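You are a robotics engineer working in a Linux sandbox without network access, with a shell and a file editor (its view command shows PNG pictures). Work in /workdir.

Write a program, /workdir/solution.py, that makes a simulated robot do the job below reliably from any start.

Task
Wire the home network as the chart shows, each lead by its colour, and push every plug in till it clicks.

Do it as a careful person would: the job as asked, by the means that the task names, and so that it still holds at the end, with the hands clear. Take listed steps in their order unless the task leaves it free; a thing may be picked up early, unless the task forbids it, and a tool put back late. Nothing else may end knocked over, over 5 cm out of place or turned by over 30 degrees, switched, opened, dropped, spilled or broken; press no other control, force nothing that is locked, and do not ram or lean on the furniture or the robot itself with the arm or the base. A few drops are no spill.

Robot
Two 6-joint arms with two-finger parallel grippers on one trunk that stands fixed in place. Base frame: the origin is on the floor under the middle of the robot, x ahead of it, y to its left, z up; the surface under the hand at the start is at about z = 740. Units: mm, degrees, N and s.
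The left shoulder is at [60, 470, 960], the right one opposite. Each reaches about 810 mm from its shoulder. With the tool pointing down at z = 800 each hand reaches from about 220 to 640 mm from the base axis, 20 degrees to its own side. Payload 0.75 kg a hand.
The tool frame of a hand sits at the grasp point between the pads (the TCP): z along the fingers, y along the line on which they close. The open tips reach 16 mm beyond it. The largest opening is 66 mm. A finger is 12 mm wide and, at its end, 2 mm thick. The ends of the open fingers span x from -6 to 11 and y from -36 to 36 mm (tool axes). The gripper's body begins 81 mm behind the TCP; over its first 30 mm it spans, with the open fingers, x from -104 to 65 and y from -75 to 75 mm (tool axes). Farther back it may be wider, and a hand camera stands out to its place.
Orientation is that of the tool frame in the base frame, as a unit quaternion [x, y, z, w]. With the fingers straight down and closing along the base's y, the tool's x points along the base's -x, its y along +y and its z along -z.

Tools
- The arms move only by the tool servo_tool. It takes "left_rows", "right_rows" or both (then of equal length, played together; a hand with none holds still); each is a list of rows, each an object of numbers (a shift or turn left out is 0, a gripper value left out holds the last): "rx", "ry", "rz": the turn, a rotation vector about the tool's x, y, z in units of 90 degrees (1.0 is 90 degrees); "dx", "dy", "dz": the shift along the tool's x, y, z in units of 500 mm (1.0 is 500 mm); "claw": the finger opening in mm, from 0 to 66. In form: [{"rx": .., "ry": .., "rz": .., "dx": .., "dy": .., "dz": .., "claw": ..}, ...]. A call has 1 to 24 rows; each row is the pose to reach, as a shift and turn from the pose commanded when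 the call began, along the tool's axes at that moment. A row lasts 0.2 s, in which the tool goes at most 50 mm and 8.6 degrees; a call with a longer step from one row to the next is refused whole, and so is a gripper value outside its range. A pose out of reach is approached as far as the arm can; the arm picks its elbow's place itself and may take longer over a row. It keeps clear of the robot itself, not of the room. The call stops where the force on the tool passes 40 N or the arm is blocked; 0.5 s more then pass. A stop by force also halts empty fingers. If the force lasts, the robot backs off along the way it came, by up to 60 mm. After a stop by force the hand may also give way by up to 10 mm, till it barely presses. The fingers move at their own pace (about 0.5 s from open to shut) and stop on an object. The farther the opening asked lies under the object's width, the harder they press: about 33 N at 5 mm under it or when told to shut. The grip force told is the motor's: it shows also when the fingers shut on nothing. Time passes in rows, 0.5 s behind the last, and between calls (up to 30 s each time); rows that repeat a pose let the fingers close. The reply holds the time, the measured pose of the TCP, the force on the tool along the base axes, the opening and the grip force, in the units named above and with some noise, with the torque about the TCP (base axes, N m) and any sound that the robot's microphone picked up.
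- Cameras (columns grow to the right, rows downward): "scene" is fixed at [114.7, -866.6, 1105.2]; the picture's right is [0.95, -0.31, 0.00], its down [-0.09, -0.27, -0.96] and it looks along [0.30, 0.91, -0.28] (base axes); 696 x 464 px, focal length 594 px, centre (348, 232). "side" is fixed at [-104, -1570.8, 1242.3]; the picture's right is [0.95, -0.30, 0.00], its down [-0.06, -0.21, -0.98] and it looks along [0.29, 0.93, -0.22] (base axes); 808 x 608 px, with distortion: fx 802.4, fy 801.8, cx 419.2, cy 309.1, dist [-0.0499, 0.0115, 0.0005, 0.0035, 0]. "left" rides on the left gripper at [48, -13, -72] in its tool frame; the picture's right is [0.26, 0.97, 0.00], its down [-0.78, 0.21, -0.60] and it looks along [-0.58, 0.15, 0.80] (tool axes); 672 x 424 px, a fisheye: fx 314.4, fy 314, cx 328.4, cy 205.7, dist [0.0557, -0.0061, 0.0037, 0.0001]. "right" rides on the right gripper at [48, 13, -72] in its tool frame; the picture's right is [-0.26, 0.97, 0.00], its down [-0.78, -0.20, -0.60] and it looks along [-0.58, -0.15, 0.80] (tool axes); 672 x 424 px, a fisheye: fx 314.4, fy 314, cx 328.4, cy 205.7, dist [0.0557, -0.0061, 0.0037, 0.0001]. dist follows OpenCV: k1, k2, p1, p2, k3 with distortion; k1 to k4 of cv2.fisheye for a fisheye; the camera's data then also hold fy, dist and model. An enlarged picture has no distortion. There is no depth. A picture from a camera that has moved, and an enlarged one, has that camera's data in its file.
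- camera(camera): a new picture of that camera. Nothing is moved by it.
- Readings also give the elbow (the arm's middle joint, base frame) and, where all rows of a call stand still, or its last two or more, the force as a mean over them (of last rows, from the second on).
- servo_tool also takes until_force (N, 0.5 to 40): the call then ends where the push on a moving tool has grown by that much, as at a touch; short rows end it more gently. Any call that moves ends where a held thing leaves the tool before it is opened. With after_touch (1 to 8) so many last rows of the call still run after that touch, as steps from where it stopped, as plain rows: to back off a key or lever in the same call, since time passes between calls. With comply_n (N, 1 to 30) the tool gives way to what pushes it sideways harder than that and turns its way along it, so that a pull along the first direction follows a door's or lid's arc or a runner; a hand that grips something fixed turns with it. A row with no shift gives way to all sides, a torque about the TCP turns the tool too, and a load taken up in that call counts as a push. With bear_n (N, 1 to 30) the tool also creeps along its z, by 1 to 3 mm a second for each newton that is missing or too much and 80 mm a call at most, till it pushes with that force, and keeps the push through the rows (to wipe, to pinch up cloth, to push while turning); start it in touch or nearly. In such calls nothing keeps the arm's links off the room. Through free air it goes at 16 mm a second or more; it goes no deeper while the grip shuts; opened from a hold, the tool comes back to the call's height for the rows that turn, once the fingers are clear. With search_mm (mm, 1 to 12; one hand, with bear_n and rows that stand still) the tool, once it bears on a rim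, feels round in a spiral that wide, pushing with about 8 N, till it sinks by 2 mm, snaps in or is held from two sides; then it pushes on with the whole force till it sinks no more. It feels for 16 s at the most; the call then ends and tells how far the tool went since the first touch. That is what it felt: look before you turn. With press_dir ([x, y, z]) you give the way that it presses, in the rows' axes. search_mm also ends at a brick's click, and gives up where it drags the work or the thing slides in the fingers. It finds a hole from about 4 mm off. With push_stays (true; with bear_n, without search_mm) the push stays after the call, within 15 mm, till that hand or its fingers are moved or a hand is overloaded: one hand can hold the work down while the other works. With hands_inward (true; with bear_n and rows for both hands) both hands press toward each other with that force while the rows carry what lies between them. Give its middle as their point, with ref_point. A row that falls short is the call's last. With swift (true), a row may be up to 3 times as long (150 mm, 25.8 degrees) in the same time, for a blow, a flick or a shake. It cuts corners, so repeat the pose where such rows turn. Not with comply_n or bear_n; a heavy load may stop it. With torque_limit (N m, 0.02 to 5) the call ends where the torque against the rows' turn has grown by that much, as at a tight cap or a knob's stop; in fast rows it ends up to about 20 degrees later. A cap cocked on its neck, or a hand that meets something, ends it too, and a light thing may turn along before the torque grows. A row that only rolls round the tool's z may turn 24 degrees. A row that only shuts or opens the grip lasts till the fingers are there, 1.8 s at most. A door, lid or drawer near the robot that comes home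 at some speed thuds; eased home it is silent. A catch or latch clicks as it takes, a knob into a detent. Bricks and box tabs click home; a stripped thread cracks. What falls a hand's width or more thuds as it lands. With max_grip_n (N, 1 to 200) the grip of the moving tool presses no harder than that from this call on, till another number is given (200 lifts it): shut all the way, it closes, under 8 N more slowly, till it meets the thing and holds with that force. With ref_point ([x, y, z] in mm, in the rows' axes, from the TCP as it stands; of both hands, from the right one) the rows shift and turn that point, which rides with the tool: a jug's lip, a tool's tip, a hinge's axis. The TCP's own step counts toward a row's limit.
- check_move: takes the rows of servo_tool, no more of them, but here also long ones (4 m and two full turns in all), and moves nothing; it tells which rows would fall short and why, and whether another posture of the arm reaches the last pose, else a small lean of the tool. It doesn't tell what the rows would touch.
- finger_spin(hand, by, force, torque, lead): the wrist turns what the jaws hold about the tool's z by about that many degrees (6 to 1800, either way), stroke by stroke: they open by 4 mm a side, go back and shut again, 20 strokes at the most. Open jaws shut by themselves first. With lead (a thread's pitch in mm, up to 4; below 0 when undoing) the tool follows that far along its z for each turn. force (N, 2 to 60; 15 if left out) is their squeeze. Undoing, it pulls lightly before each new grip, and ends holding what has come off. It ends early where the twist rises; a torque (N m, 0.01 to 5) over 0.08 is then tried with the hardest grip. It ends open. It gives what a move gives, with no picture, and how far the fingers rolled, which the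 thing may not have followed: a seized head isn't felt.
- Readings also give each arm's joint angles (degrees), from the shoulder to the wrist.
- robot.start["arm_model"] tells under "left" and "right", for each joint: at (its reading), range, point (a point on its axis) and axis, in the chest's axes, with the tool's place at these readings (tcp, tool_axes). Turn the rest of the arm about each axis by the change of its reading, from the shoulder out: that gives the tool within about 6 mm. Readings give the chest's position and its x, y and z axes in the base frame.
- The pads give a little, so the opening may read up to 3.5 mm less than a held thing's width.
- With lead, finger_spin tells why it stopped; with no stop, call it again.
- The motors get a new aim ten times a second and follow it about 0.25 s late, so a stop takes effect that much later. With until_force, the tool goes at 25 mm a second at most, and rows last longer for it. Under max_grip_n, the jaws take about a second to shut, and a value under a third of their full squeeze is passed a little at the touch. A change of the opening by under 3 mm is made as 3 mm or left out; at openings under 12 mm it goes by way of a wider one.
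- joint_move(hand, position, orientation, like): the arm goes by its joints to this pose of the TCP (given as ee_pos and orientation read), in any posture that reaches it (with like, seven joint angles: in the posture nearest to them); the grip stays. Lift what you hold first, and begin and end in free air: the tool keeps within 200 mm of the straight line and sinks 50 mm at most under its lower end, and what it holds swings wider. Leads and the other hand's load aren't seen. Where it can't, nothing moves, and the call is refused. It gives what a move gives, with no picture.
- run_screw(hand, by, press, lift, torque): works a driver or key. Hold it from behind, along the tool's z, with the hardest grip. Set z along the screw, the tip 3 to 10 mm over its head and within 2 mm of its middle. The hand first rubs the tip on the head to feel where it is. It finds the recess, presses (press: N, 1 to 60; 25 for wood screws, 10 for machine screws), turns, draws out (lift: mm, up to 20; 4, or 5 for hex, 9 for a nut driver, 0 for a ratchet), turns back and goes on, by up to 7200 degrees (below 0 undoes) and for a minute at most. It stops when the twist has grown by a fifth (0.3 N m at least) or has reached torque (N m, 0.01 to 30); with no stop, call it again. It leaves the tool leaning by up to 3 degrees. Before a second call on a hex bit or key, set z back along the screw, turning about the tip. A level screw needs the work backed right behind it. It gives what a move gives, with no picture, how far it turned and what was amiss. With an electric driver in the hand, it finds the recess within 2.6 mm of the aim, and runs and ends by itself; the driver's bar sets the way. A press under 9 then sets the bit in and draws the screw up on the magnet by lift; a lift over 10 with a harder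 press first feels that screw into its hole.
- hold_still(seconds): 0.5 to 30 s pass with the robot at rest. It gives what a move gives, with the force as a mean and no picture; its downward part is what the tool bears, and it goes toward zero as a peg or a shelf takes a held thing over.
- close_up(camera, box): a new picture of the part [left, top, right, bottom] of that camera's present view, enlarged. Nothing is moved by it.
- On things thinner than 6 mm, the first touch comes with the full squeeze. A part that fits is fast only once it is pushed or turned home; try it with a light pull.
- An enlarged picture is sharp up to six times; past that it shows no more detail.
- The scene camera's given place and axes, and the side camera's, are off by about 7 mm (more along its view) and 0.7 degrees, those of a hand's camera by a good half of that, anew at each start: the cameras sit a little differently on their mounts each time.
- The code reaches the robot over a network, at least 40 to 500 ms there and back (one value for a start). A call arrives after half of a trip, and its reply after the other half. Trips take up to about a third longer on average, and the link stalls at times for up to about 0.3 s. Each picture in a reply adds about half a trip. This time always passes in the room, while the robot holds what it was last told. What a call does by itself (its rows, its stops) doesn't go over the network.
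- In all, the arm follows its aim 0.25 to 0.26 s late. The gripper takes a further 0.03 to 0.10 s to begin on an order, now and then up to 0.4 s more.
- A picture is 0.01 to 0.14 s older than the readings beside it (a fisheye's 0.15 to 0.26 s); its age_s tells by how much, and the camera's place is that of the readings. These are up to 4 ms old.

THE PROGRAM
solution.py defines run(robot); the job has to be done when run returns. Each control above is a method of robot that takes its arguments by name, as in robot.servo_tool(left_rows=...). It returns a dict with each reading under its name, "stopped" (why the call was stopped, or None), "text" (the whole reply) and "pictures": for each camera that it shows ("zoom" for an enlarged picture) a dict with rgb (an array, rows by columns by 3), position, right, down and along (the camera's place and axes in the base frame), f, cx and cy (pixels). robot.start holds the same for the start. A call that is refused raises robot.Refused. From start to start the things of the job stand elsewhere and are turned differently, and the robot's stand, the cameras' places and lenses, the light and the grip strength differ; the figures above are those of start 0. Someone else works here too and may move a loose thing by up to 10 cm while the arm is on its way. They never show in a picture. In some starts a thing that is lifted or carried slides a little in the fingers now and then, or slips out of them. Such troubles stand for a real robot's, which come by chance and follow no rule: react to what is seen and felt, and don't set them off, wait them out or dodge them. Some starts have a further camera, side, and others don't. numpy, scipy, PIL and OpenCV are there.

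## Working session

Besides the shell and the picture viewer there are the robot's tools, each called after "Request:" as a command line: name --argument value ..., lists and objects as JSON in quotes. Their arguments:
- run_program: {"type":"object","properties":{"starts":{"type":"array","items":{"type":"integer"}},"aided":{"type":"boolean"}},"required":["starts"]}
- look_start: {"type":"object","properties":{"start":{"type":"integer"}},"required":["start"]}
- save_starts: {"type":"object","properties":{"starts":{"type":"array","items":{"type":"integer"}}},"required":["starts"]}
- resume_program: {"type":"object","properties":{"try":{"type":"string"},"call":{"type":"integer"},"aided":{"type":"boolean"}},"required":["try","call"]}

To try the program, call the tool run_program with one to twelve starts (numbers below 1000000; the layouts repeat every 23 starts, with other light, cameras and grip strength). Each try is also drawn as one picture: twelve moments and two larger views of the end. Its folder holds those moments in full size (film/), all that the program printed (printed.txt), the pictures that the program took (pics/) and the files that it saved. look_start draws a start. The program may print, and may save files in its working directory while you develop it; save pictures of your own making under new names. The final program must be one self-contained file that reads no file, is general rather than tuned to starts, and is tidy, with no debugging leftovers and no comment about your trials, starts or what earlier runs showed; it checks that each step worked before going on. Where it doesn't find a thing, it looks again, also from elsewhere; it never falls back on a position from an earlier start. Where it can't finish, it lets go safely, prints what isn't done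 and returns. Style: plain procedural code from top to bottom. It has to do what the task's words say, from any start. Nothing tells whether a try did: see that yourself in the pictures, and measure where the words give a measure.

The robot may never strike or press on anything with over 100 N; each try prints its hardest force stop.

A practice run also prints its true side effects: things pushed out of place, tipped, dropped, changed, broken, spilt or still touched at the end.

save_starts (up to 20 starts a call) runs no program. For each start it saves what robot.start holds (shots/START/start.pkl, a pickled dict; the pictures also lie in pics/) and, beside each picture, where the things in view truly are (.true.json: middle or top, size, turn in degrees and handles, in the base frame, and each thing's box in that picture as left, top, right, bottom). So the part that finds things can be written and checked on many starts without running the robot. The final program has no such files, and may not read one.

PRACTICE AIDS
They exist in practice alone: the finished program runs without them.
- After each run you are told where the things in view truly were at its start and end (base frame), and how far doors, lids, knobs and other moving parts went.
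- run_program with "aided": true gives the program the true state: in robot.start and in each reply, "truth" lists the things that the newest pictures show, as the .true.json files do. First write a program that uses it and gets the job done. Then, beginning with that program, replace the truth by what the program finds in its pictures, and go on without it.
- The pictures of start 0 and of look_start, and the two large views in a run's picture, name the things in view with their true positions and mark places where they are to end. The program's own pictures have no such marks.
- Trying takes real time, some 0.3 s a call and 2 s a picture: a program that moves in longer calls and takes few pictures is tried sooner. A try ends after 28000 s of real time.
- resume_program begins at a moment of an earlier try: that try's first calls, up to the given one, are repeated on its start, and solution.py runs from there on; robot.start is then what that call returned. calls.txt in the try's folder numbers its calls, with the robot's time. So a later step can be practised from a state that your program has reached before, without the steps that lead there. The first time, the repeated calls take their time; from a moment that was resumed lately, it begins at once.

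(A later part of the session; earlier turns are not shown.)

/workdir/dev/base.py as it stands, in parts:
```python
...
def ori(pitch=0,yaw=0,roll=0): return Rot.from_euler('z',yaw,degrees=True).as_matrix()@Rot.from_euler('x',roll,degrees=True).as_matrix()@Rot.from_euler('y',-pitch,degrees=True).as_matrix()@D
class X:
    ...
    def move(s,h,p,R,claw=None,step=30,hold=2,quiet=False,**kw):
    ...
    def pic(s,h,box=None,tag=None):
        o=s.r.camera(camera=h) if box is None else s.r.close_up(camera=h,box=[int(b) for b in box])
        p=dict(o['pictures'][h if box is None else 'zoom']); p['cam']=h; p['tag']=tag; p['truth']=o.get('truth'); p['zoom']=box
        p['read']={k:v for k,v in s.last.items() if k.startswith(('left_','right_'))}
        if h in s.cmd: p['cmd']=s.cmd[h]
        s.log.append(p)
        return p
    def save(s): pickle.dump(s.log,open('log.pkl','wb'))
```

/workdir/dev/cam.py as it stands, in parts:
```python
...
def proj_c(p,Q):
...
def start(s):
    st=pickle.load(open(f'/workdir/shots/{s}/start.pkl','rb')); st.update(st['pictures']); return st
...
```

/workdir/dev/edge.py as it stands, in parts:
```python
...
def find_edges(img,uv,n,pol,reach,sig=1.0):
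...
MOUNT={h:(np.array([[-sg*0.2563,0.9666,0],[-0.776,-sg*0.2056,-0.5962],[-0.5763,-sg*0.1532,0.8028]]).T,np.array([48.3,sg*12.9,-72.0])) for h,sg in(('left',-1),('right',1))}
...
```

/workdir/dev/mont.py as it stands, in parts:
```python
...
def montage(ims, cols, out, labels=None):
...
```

View /workdir/viz/a.png

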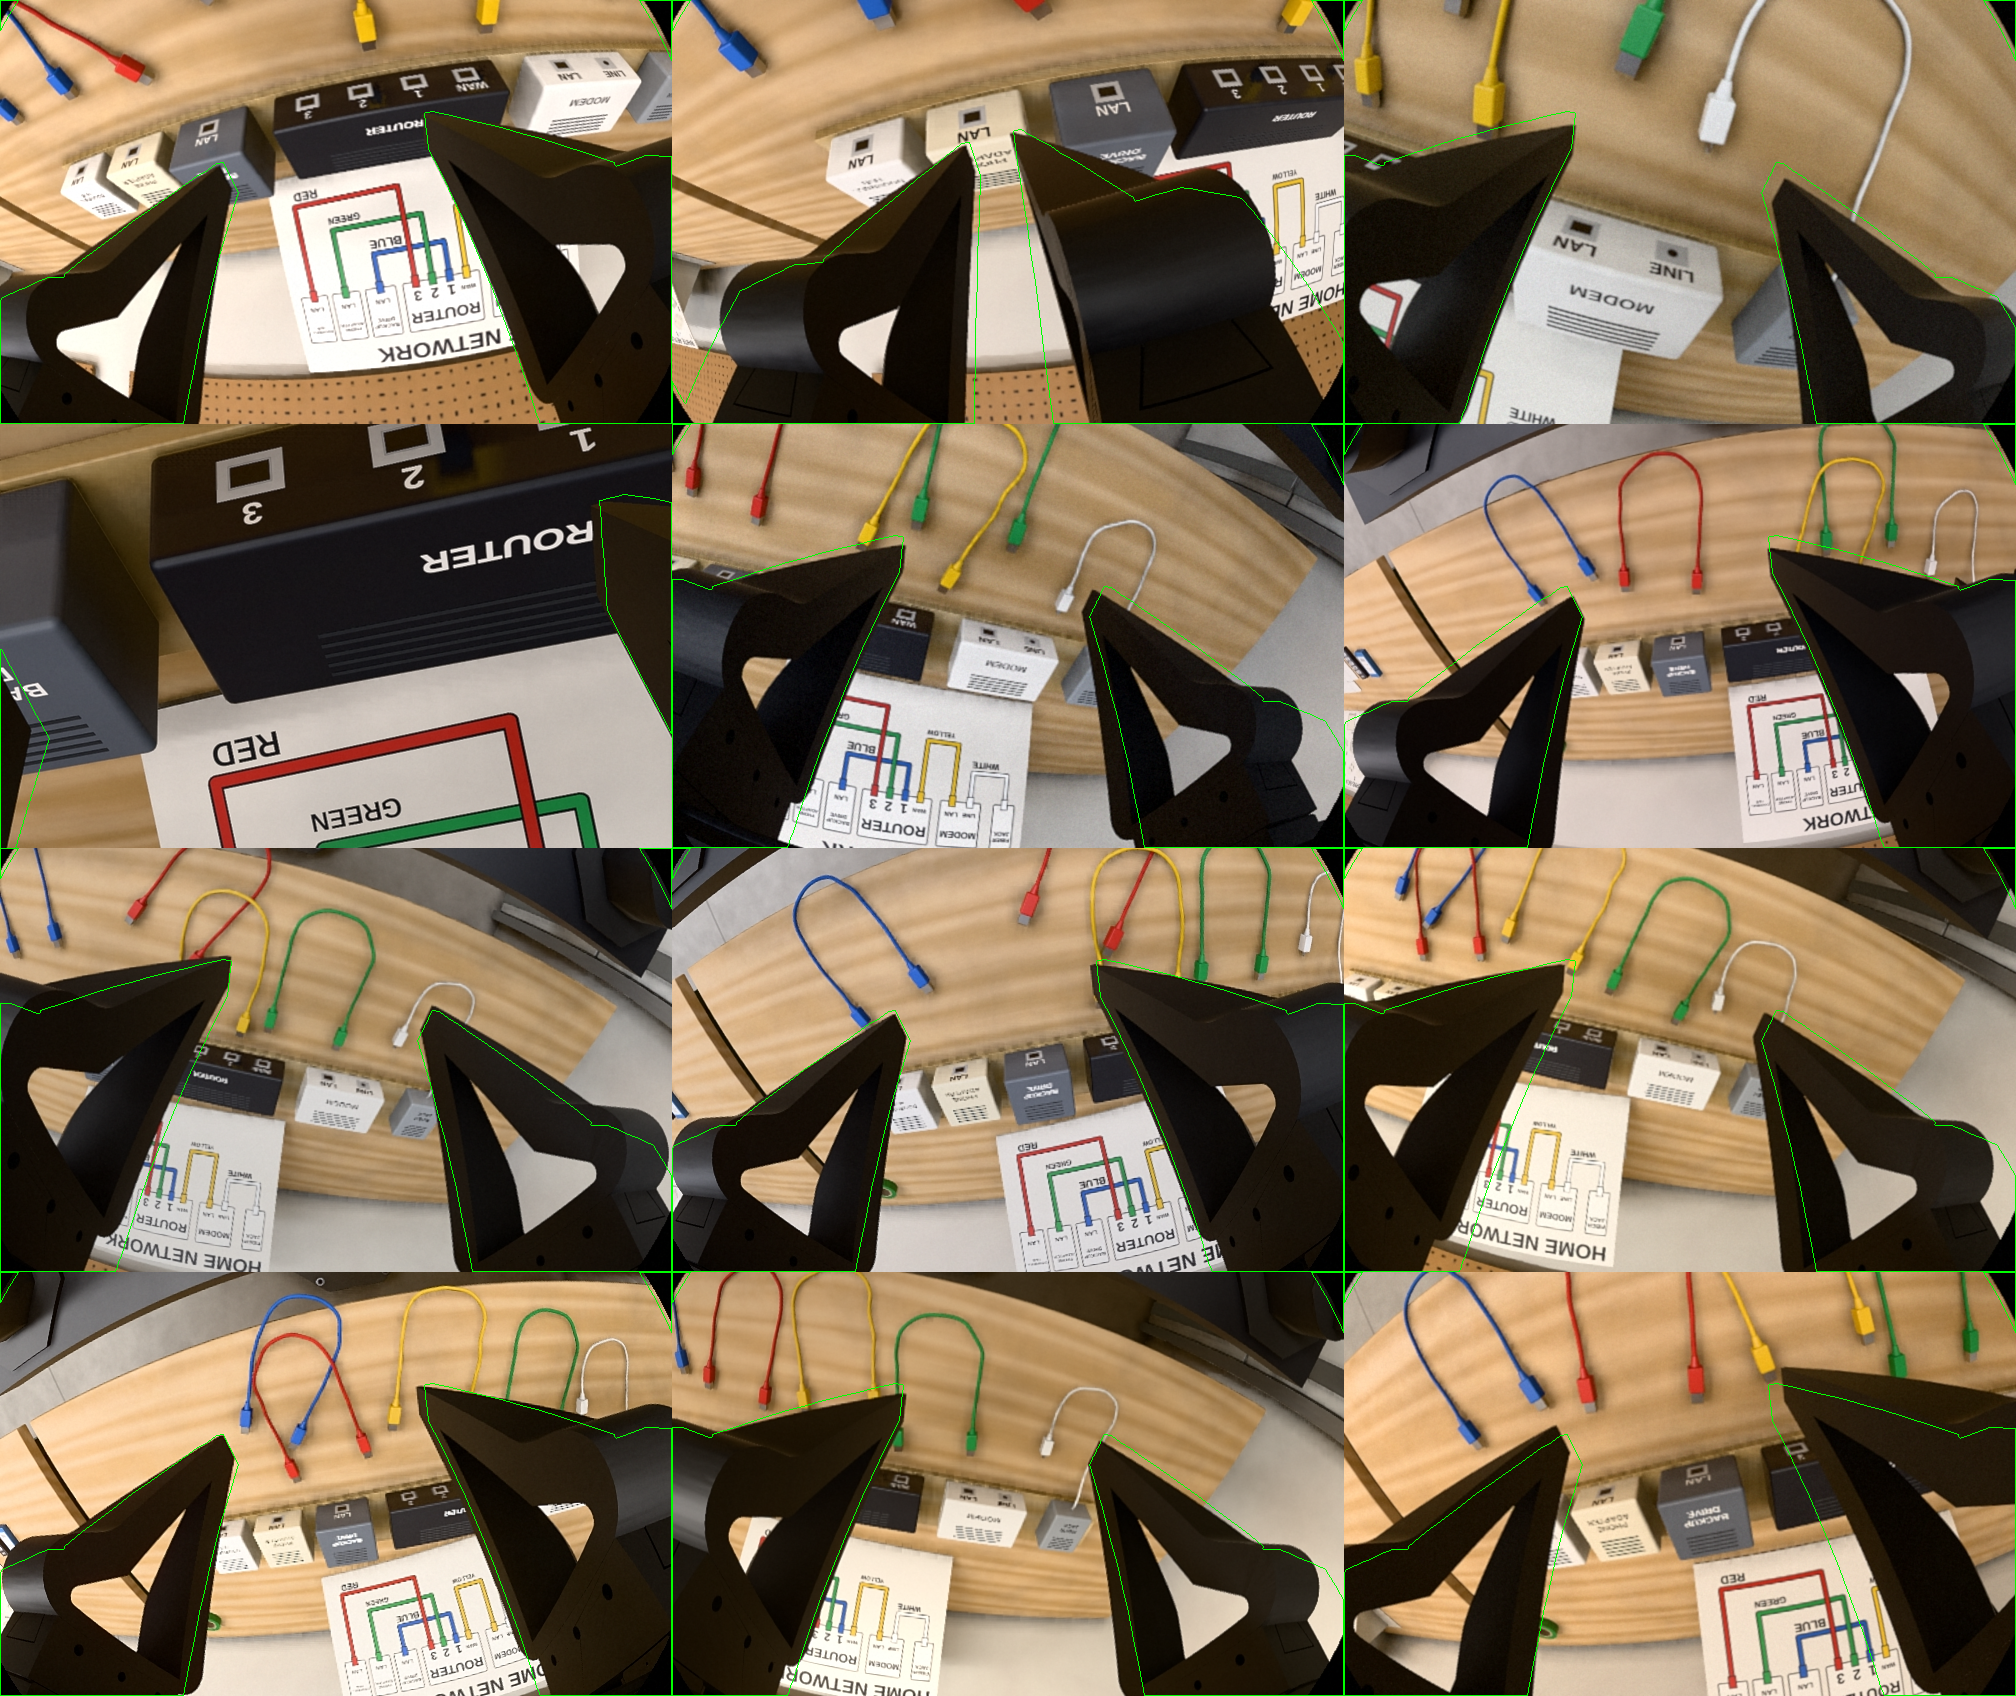

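```bash
cd /workdir; cat > dev/fingerba.py <<'E'
import sys; sys.path.insert(0,'dev')
from edge import *; from mont import *
from scipy.optimize import least_squares
from scipy.sparse import lil_matrix
pics=[]
for s in range(40):
    for h in('left','right'): pics.append((start(s)[h],h,66,(s,h)))
for f,g in [('013_right',14),('015_right',14),('018_right',14)]:
    p=json.load(open(f'runs/003_start0/pics/{f}.json')); p['rgb']=cv2.imread(f'runs/003_start0/pics/{f}.png')[:,:,::-1].copy(); pics.append((p,'right',g,(0,'right')))
keys=sorted(set(k for *_,k in pics))
# geometry: E1 a(x,y)@z=12, b(x,y)@z=-25 ; tip y,z0,z1 ; E3 a(x,y)@12, b(x,y)@-40
g0=np.array([11,2,19,13, 1,16.5,16.5, -1,0.5,-7,0.5, 0.])
def lines(g,gap,side):
    f=np.linspace(0,1,14)[:,None]
    def seg(a,b,n): 
        f=np.linspace(0,1,n)[:,None]; a=np.array(a);b=np.array(b); return a+(b-a)*f,np.tile((b-a)/np.linalg.norm(b-a),(n,1))
    S=[seg((g[0],g[1],12),(g[2],g[3],-25),16),seg((8,g[4],g[5]),(2.5,g[4],g[6]),5),seg((g[7],g[8],12),(g[9],g[10],-40),16)]
    P=np.vstack([s[0] for s in S]); T=np.vstack([s[1] for s in S])
    P[:,1]=side*(P[:,1]+(gap+(g[11] if gap<20 else 0))/2); T[:,1]*=side
    return P,T
def model(g,e,p,h,gap):
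    R,t=MOUNT[h]; R=R@Rot.from_rotvec(e[3:],degrees=True).as_matrix(); t=t+e[:3]
    o=[];n=[]
    for side in(-1,1):
        P,T=lines(g,gap,side); uv=proj_c(p,(P-t)@R); d=proj_c(p,(P+T*.5-t)@R)-uv; d/=np.linalg.norm(d,axis=1,keepdims=True)
        nn=np.c_[d[:,1],-d[:,0]]; sg=np.r_[np.full(16,1),np.full(5,-1),np.full(16,-1)]*side
        o.append(uv); n.append(nn*sg[:,None])
    return np.vstack(o),np.vstack(n)
E={k:np.zeros(6) for k in keys}; g=g0.copy()
G=[np.log(cv2.cvtColor(p['rgb'],cv2.COLOR_RGB2GRAY).astype(np.float32)+40)*100 for p,*_ in pics]
for it,reach in enumerate([25,14,8,4,3,2]):
    obs=[]
    for (p,h,gap,k),img in zip(pics,G):
        uv,n=model(g,E[k],p,h,gap); off,st=find_edges(img,uv,n,np.ones(len(uv)),reach)
        w=(st>8)*(uv[:,1]<418)
        if gap<20: w[-21:]=0
        obs.append((uv+n*off[:,None],n,w*1.))
    sc=max(reach/6,0.3)
    def res(x):
        g=x[:12]; r=[]
        for (p,h,gap,k),(q,n,w) in zip(pics,obs):
            i=keys.index(k); uv,_=model(g,x[12+6*i:18+6*i],p,h,gap); d=((uv-q)*n).sum(1)*w/sc
            r.append(np.sign(d)*np.sqrt(np.log1p(d*d)))
        return np.r_[np.concatenate(r),(x[12:].reshape(-1,6)/[2.5,2.5,2.5,.3,.3,.3]).ravel()*.5,(g-g0)/4*.5]
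    x0=np.r_[g,np.concatenate([E[k] for k in keys])]
    sp=lil_matrix((74*len(pics)+6*len(keys)+12,len(x0))); 
    for j,(p,h,gap,k) in enumerate(pics):
        i=keys.index(k); sp[74*j:74*j+74,:12]=1; sp[74*j:74*j+74,12+6*i:18+6*i]=1
    b=74*len(pics)
    for i in range(6*len(keys)): sp[b+i,12+i]=1
    for i in range(12): sp[b+6*len(keys)+i,i]=1
    from scipy.optimize._numdiff import approx_derivative,group_columns
    sp=sp.tocsr(); grp=group_columns(sp); x=x0
    for _ in range(8):
        r=res(x); J=approx_derivative(res,x,method='2-point',abs_step=1e-4,sparsity=(sp,grp)).toarray()
        x=x-0.7*np.linalg.solve(J.T@J+1e-3*np.eye(len(x)),J.T@r)
    g=x[:12]; E={k:x[12+6*i:18+6*i] for i,k in enumerate(keys)}
    D=np.array([((model(g,E[k],p,h,gap)[0]-q)*n).sum(1)/np.where(w>0,1,np.nan) for (p,h,gap,k),(q,n,w) in zip(pics,obs)])
    print(reach,g,np.nanmedian(abs(D)))
A=np.array(list(E.values())); print(A.mean(0),A.std(0)); print(np.nanmedian(D,0)); print(np.nanmedian(abs(D),1)); print(E[0,'right'],E[0,'left'])
out=[]
for j in [0,1,2,9,81,82]:
    p,h,gap,k=pics[j]; im=cv2.resize(p['rgb'][:,:,::-1],None,fx=1.5,fy=1.5); uv,n=model(g,E[k],p,h,gap)
    for u,v in zip(uv,n): cv2.line(im,tuple(((u+.5)*1.5).astype(int)),tuple(((u+v*4+.5)*1.5).astype(int)),(0,255,0),1)
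    out.append(im)
montage(out,2,'viz/a.png')
E
time python3 dev/fingerba.py
```

```text
25 [ 10.6    1.3   18.32  16.12  -1.67  11.68  11.89   0.84  -1.18 -15.4    2.93   2.27] 0.3021302910318162
14 [ 11.6   -2.46  19.11  13.36  -3.14   7.92   7.96   5.06  -3.4  -13.33   1.57   4.91] 0.12747397526772541
8 [ 11.62  -2.64  19.25  12.86  -3.16   8.15   6.76   5.47  -3.55 -13.19   1.48   5.05] 0.14160541872117052
4 [ 11.72  -2.54  19.35  12.94  -3.11   8.14   7.02   5.47  -3.52 -13.25   1.59   4.96] 0.11367241411524057
3 [ 11.82  -2.11  19.43  13.4   -2.92   8.69   7.6    5.2   -3.28 -13.61   1.89   4.64] 0.10622204098265647
2 [ 12.41  -1.27  19.97  14.32  -2.54   9.69   8.95   5.06  -2.81 -14.     2.47   4.04] 0.09501622689769262
[ 1.09  0.43  0.33 -0.01  0.03  0.06] [2.87 1.94 3.64 0.27 0.31 0.22]
[ 0.95  0.13  0.02 -0.   -0.08 -0.   -0.03 -0.01 -0.01 -0.01  0.02  0.   -0.    0.    0.02  0.05  0.12 -0.1  -0.33  0.11  1.83   nan  0.28 -0.03 -0.06 -0.05 -0.02  0.03 -0.02  0.04  0.01  0.03  0.
  0.    0.02 -0.01  0.    0.77  0.1   0.01 -0.03 -0.02 -0.03 -0.04 -0.02 -0.02 -0.02 -0.    0.01 -0.    0.01 -0.02  0.01  0.2  -0.05 -0.31  0.06  1.72  1.06  0.24 -0.05 -0.08 -0.07 -0.04 -0.07 -0.03
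 -0.02  0.01 -0.01  0.    0.02  0.04  0.01  0.01]
[0.1  0.16 0.09 0.08 0.11 0.1  0.08 0.08 0.09 0.1  0.09 0.09 0.08 0.1  0.09 0.09 0.1  0.11 0.08 0.08 0.12 0.09 0.09 0.09 0.07 0.11 0.11 0.08 0.09 0.1  0.09 0.09 0.08 0.1  0.08 0.09 0.11 0.1  0.08
 0.1  0.12 0.1  0.1  0.08 0.09 0.1  0.09 0.08 0.09 0.13 0.1  0.11 0.1  0.1  0.07 0.09 0.09 0.09 0.1  0.09 0.13 0.12 0.1  0.09 0.11 0.1  0.08 0.09 0.09 0.1  0.11 0.16 0.09 0.11 0.08 0.07 0.08 0.1
 0.1  0.08 0.14 0.1  0.22]
[-0.07  0.23  0.58 -0.07 -0.1   0.28] [ 0.94 -1.41  5.41  0.03  0.6  -0.42]/workdir/dev/fingerba.py:60: RuntimeWarning: All-NaN slice encountered
  A=np.array(list(E.values())); print(A.mean(0),A.std(0)); print(np.nanmedian(D,0)); print(np.nanmedian(abs(D),1)); print(E[0,'right'],E[0,'left'])

real	0m24.775s
user	0m29.711s
sys	0m0.474s
```

View /workdir/viz/a.png

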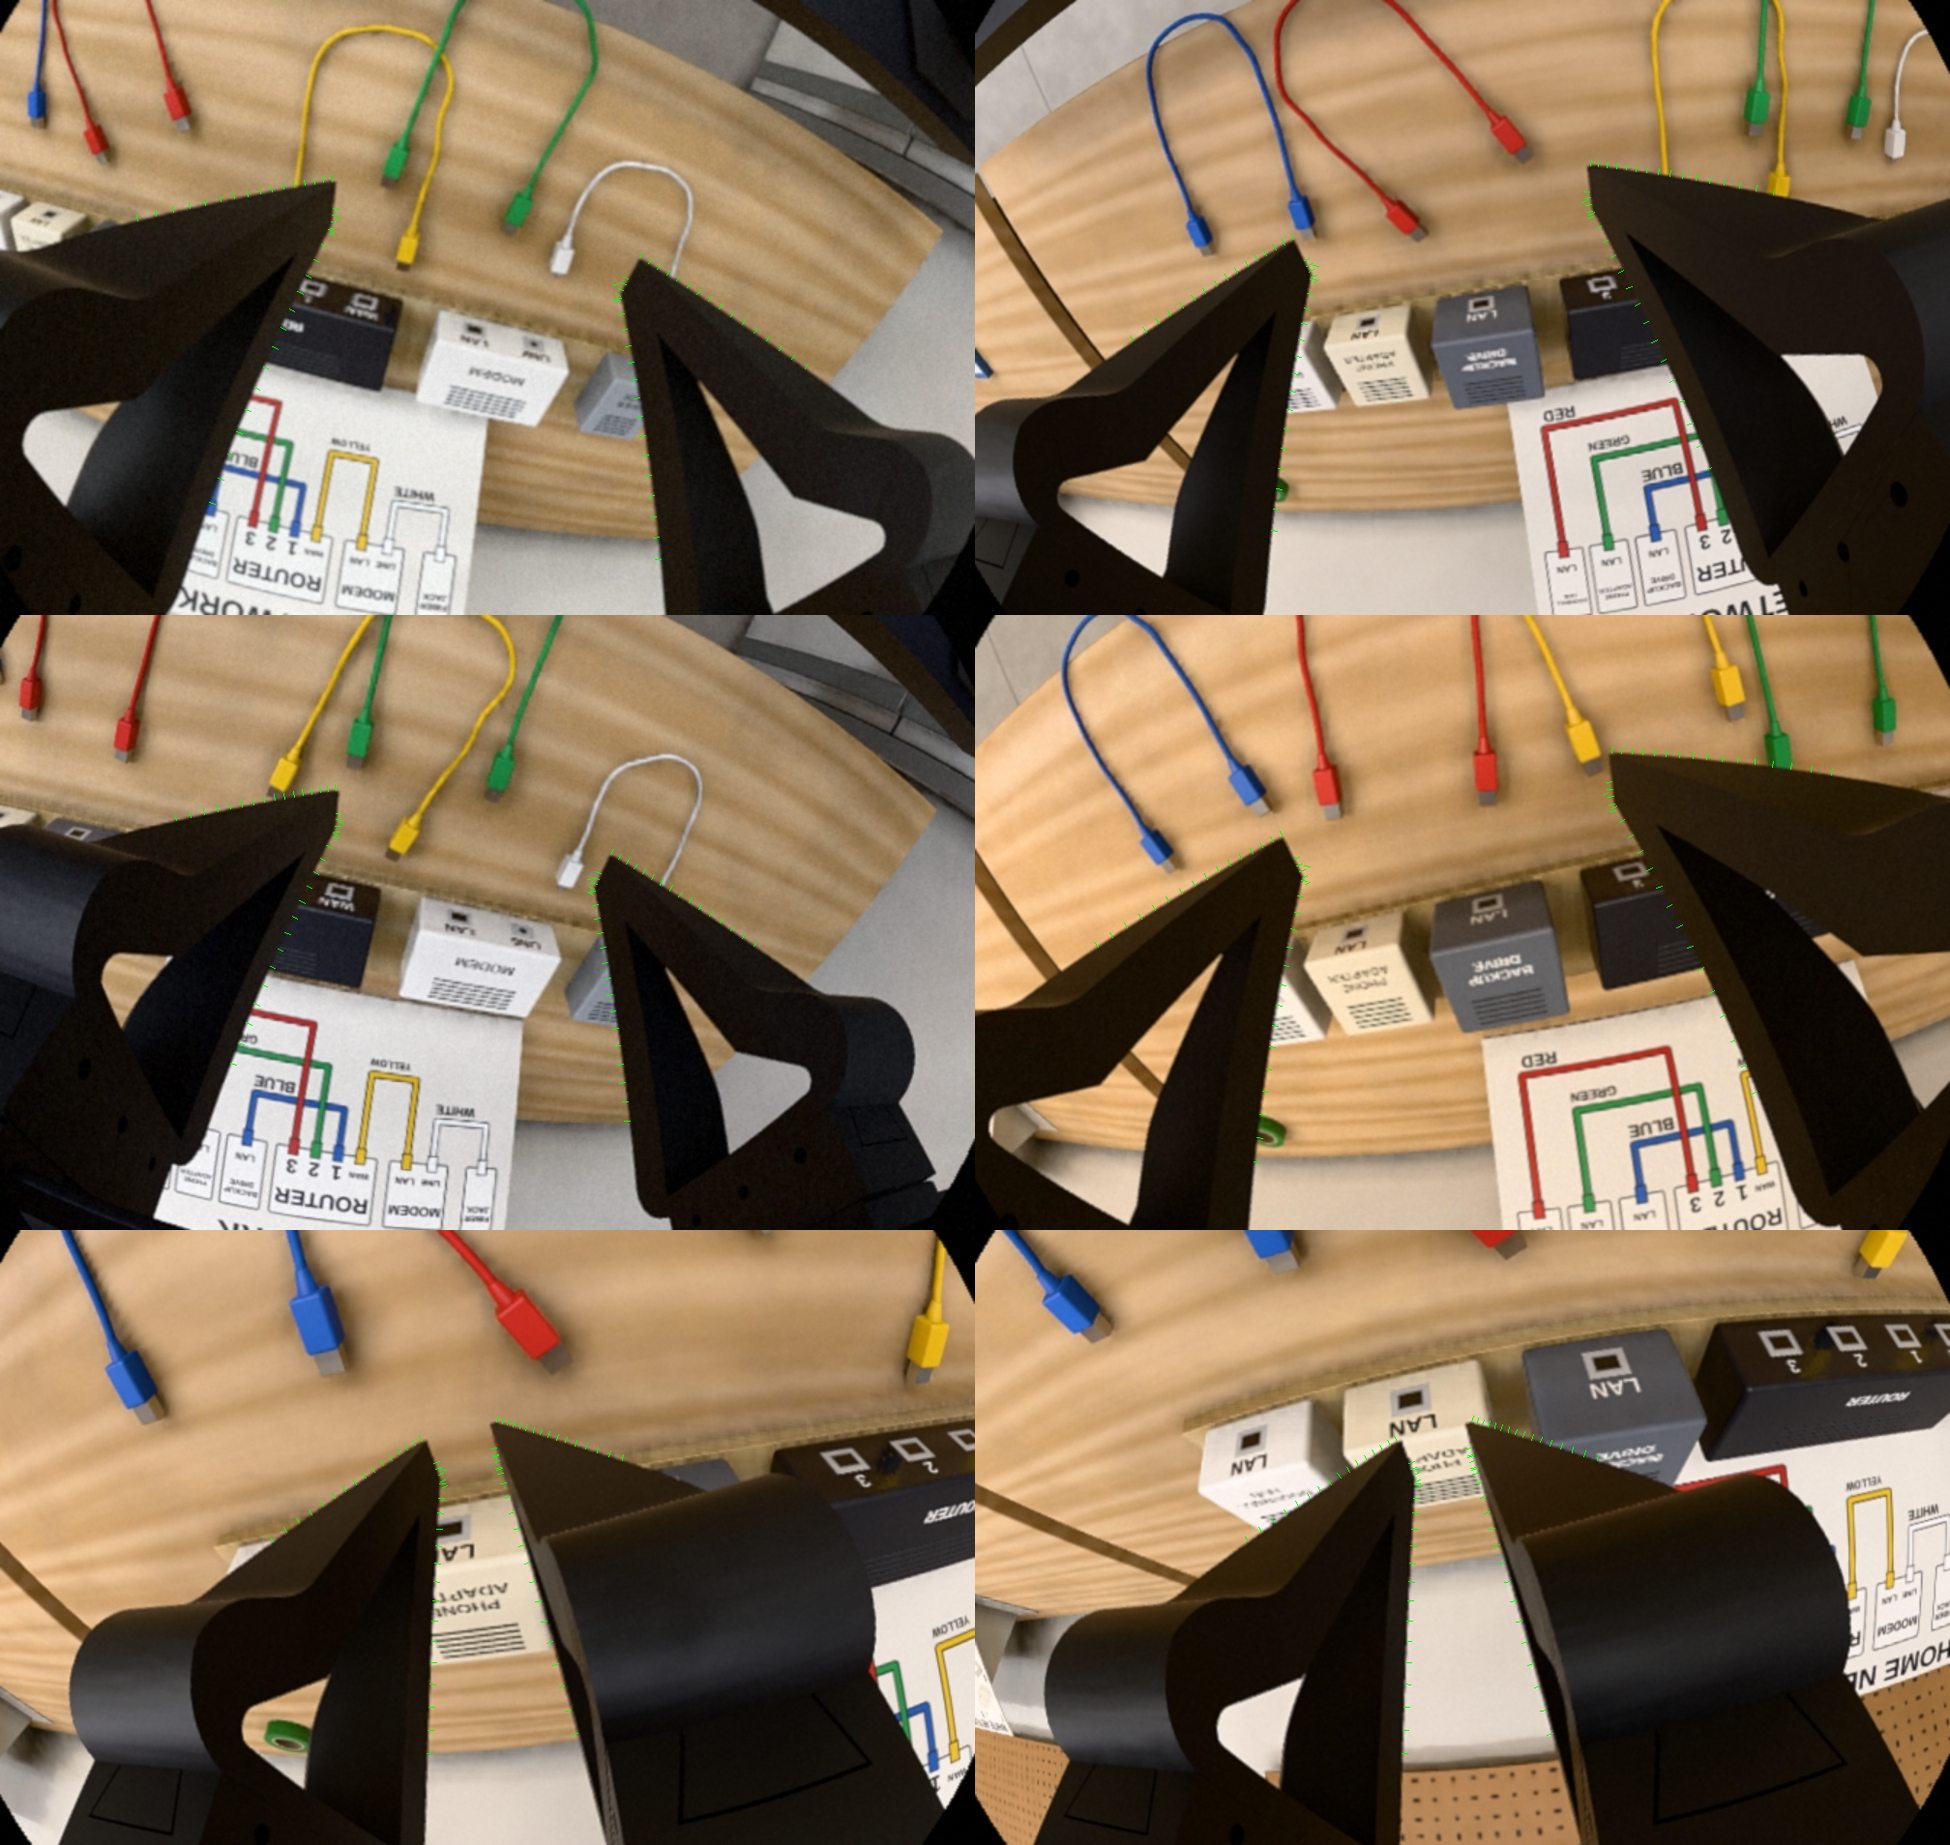

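```bash
cd /workdir; cat dev/base.py - > solution.py <<'E'
def run(robot):
    x=X(robot)
    for h,sg in (('right',-1),('left',1)):
        o='left' if h=='right' else 'right'
        x.move(o,[330,-sg*330,1000],D)
        for g in (66,45,28,15):
            x.move(h,[330,sg*200,900],ori(0),claw=g,hold=4); x.pic(h,tag='finger')
        for p,pi,yaw in [([330,200,920],20,0),([340,60,900],30,0),([340,330,900],30,0),([420,300,830],35,20),([420,180,830],35,-20),([400,40,820],40,0),([470,100,810],40,0),([480,220,810],35,0),([380,200,800],30,0)]:
            x.move(h,[p[0],sg*p[1],p[2]],ori(pi,yaw*sg),claw=66,hold=3); x.pic(h,tag='row')
        x.move(h,[330,sg*250,950],D)
    x.pic('scene',tag='scene')
    x.save()
E
```

```text
(no output)
```

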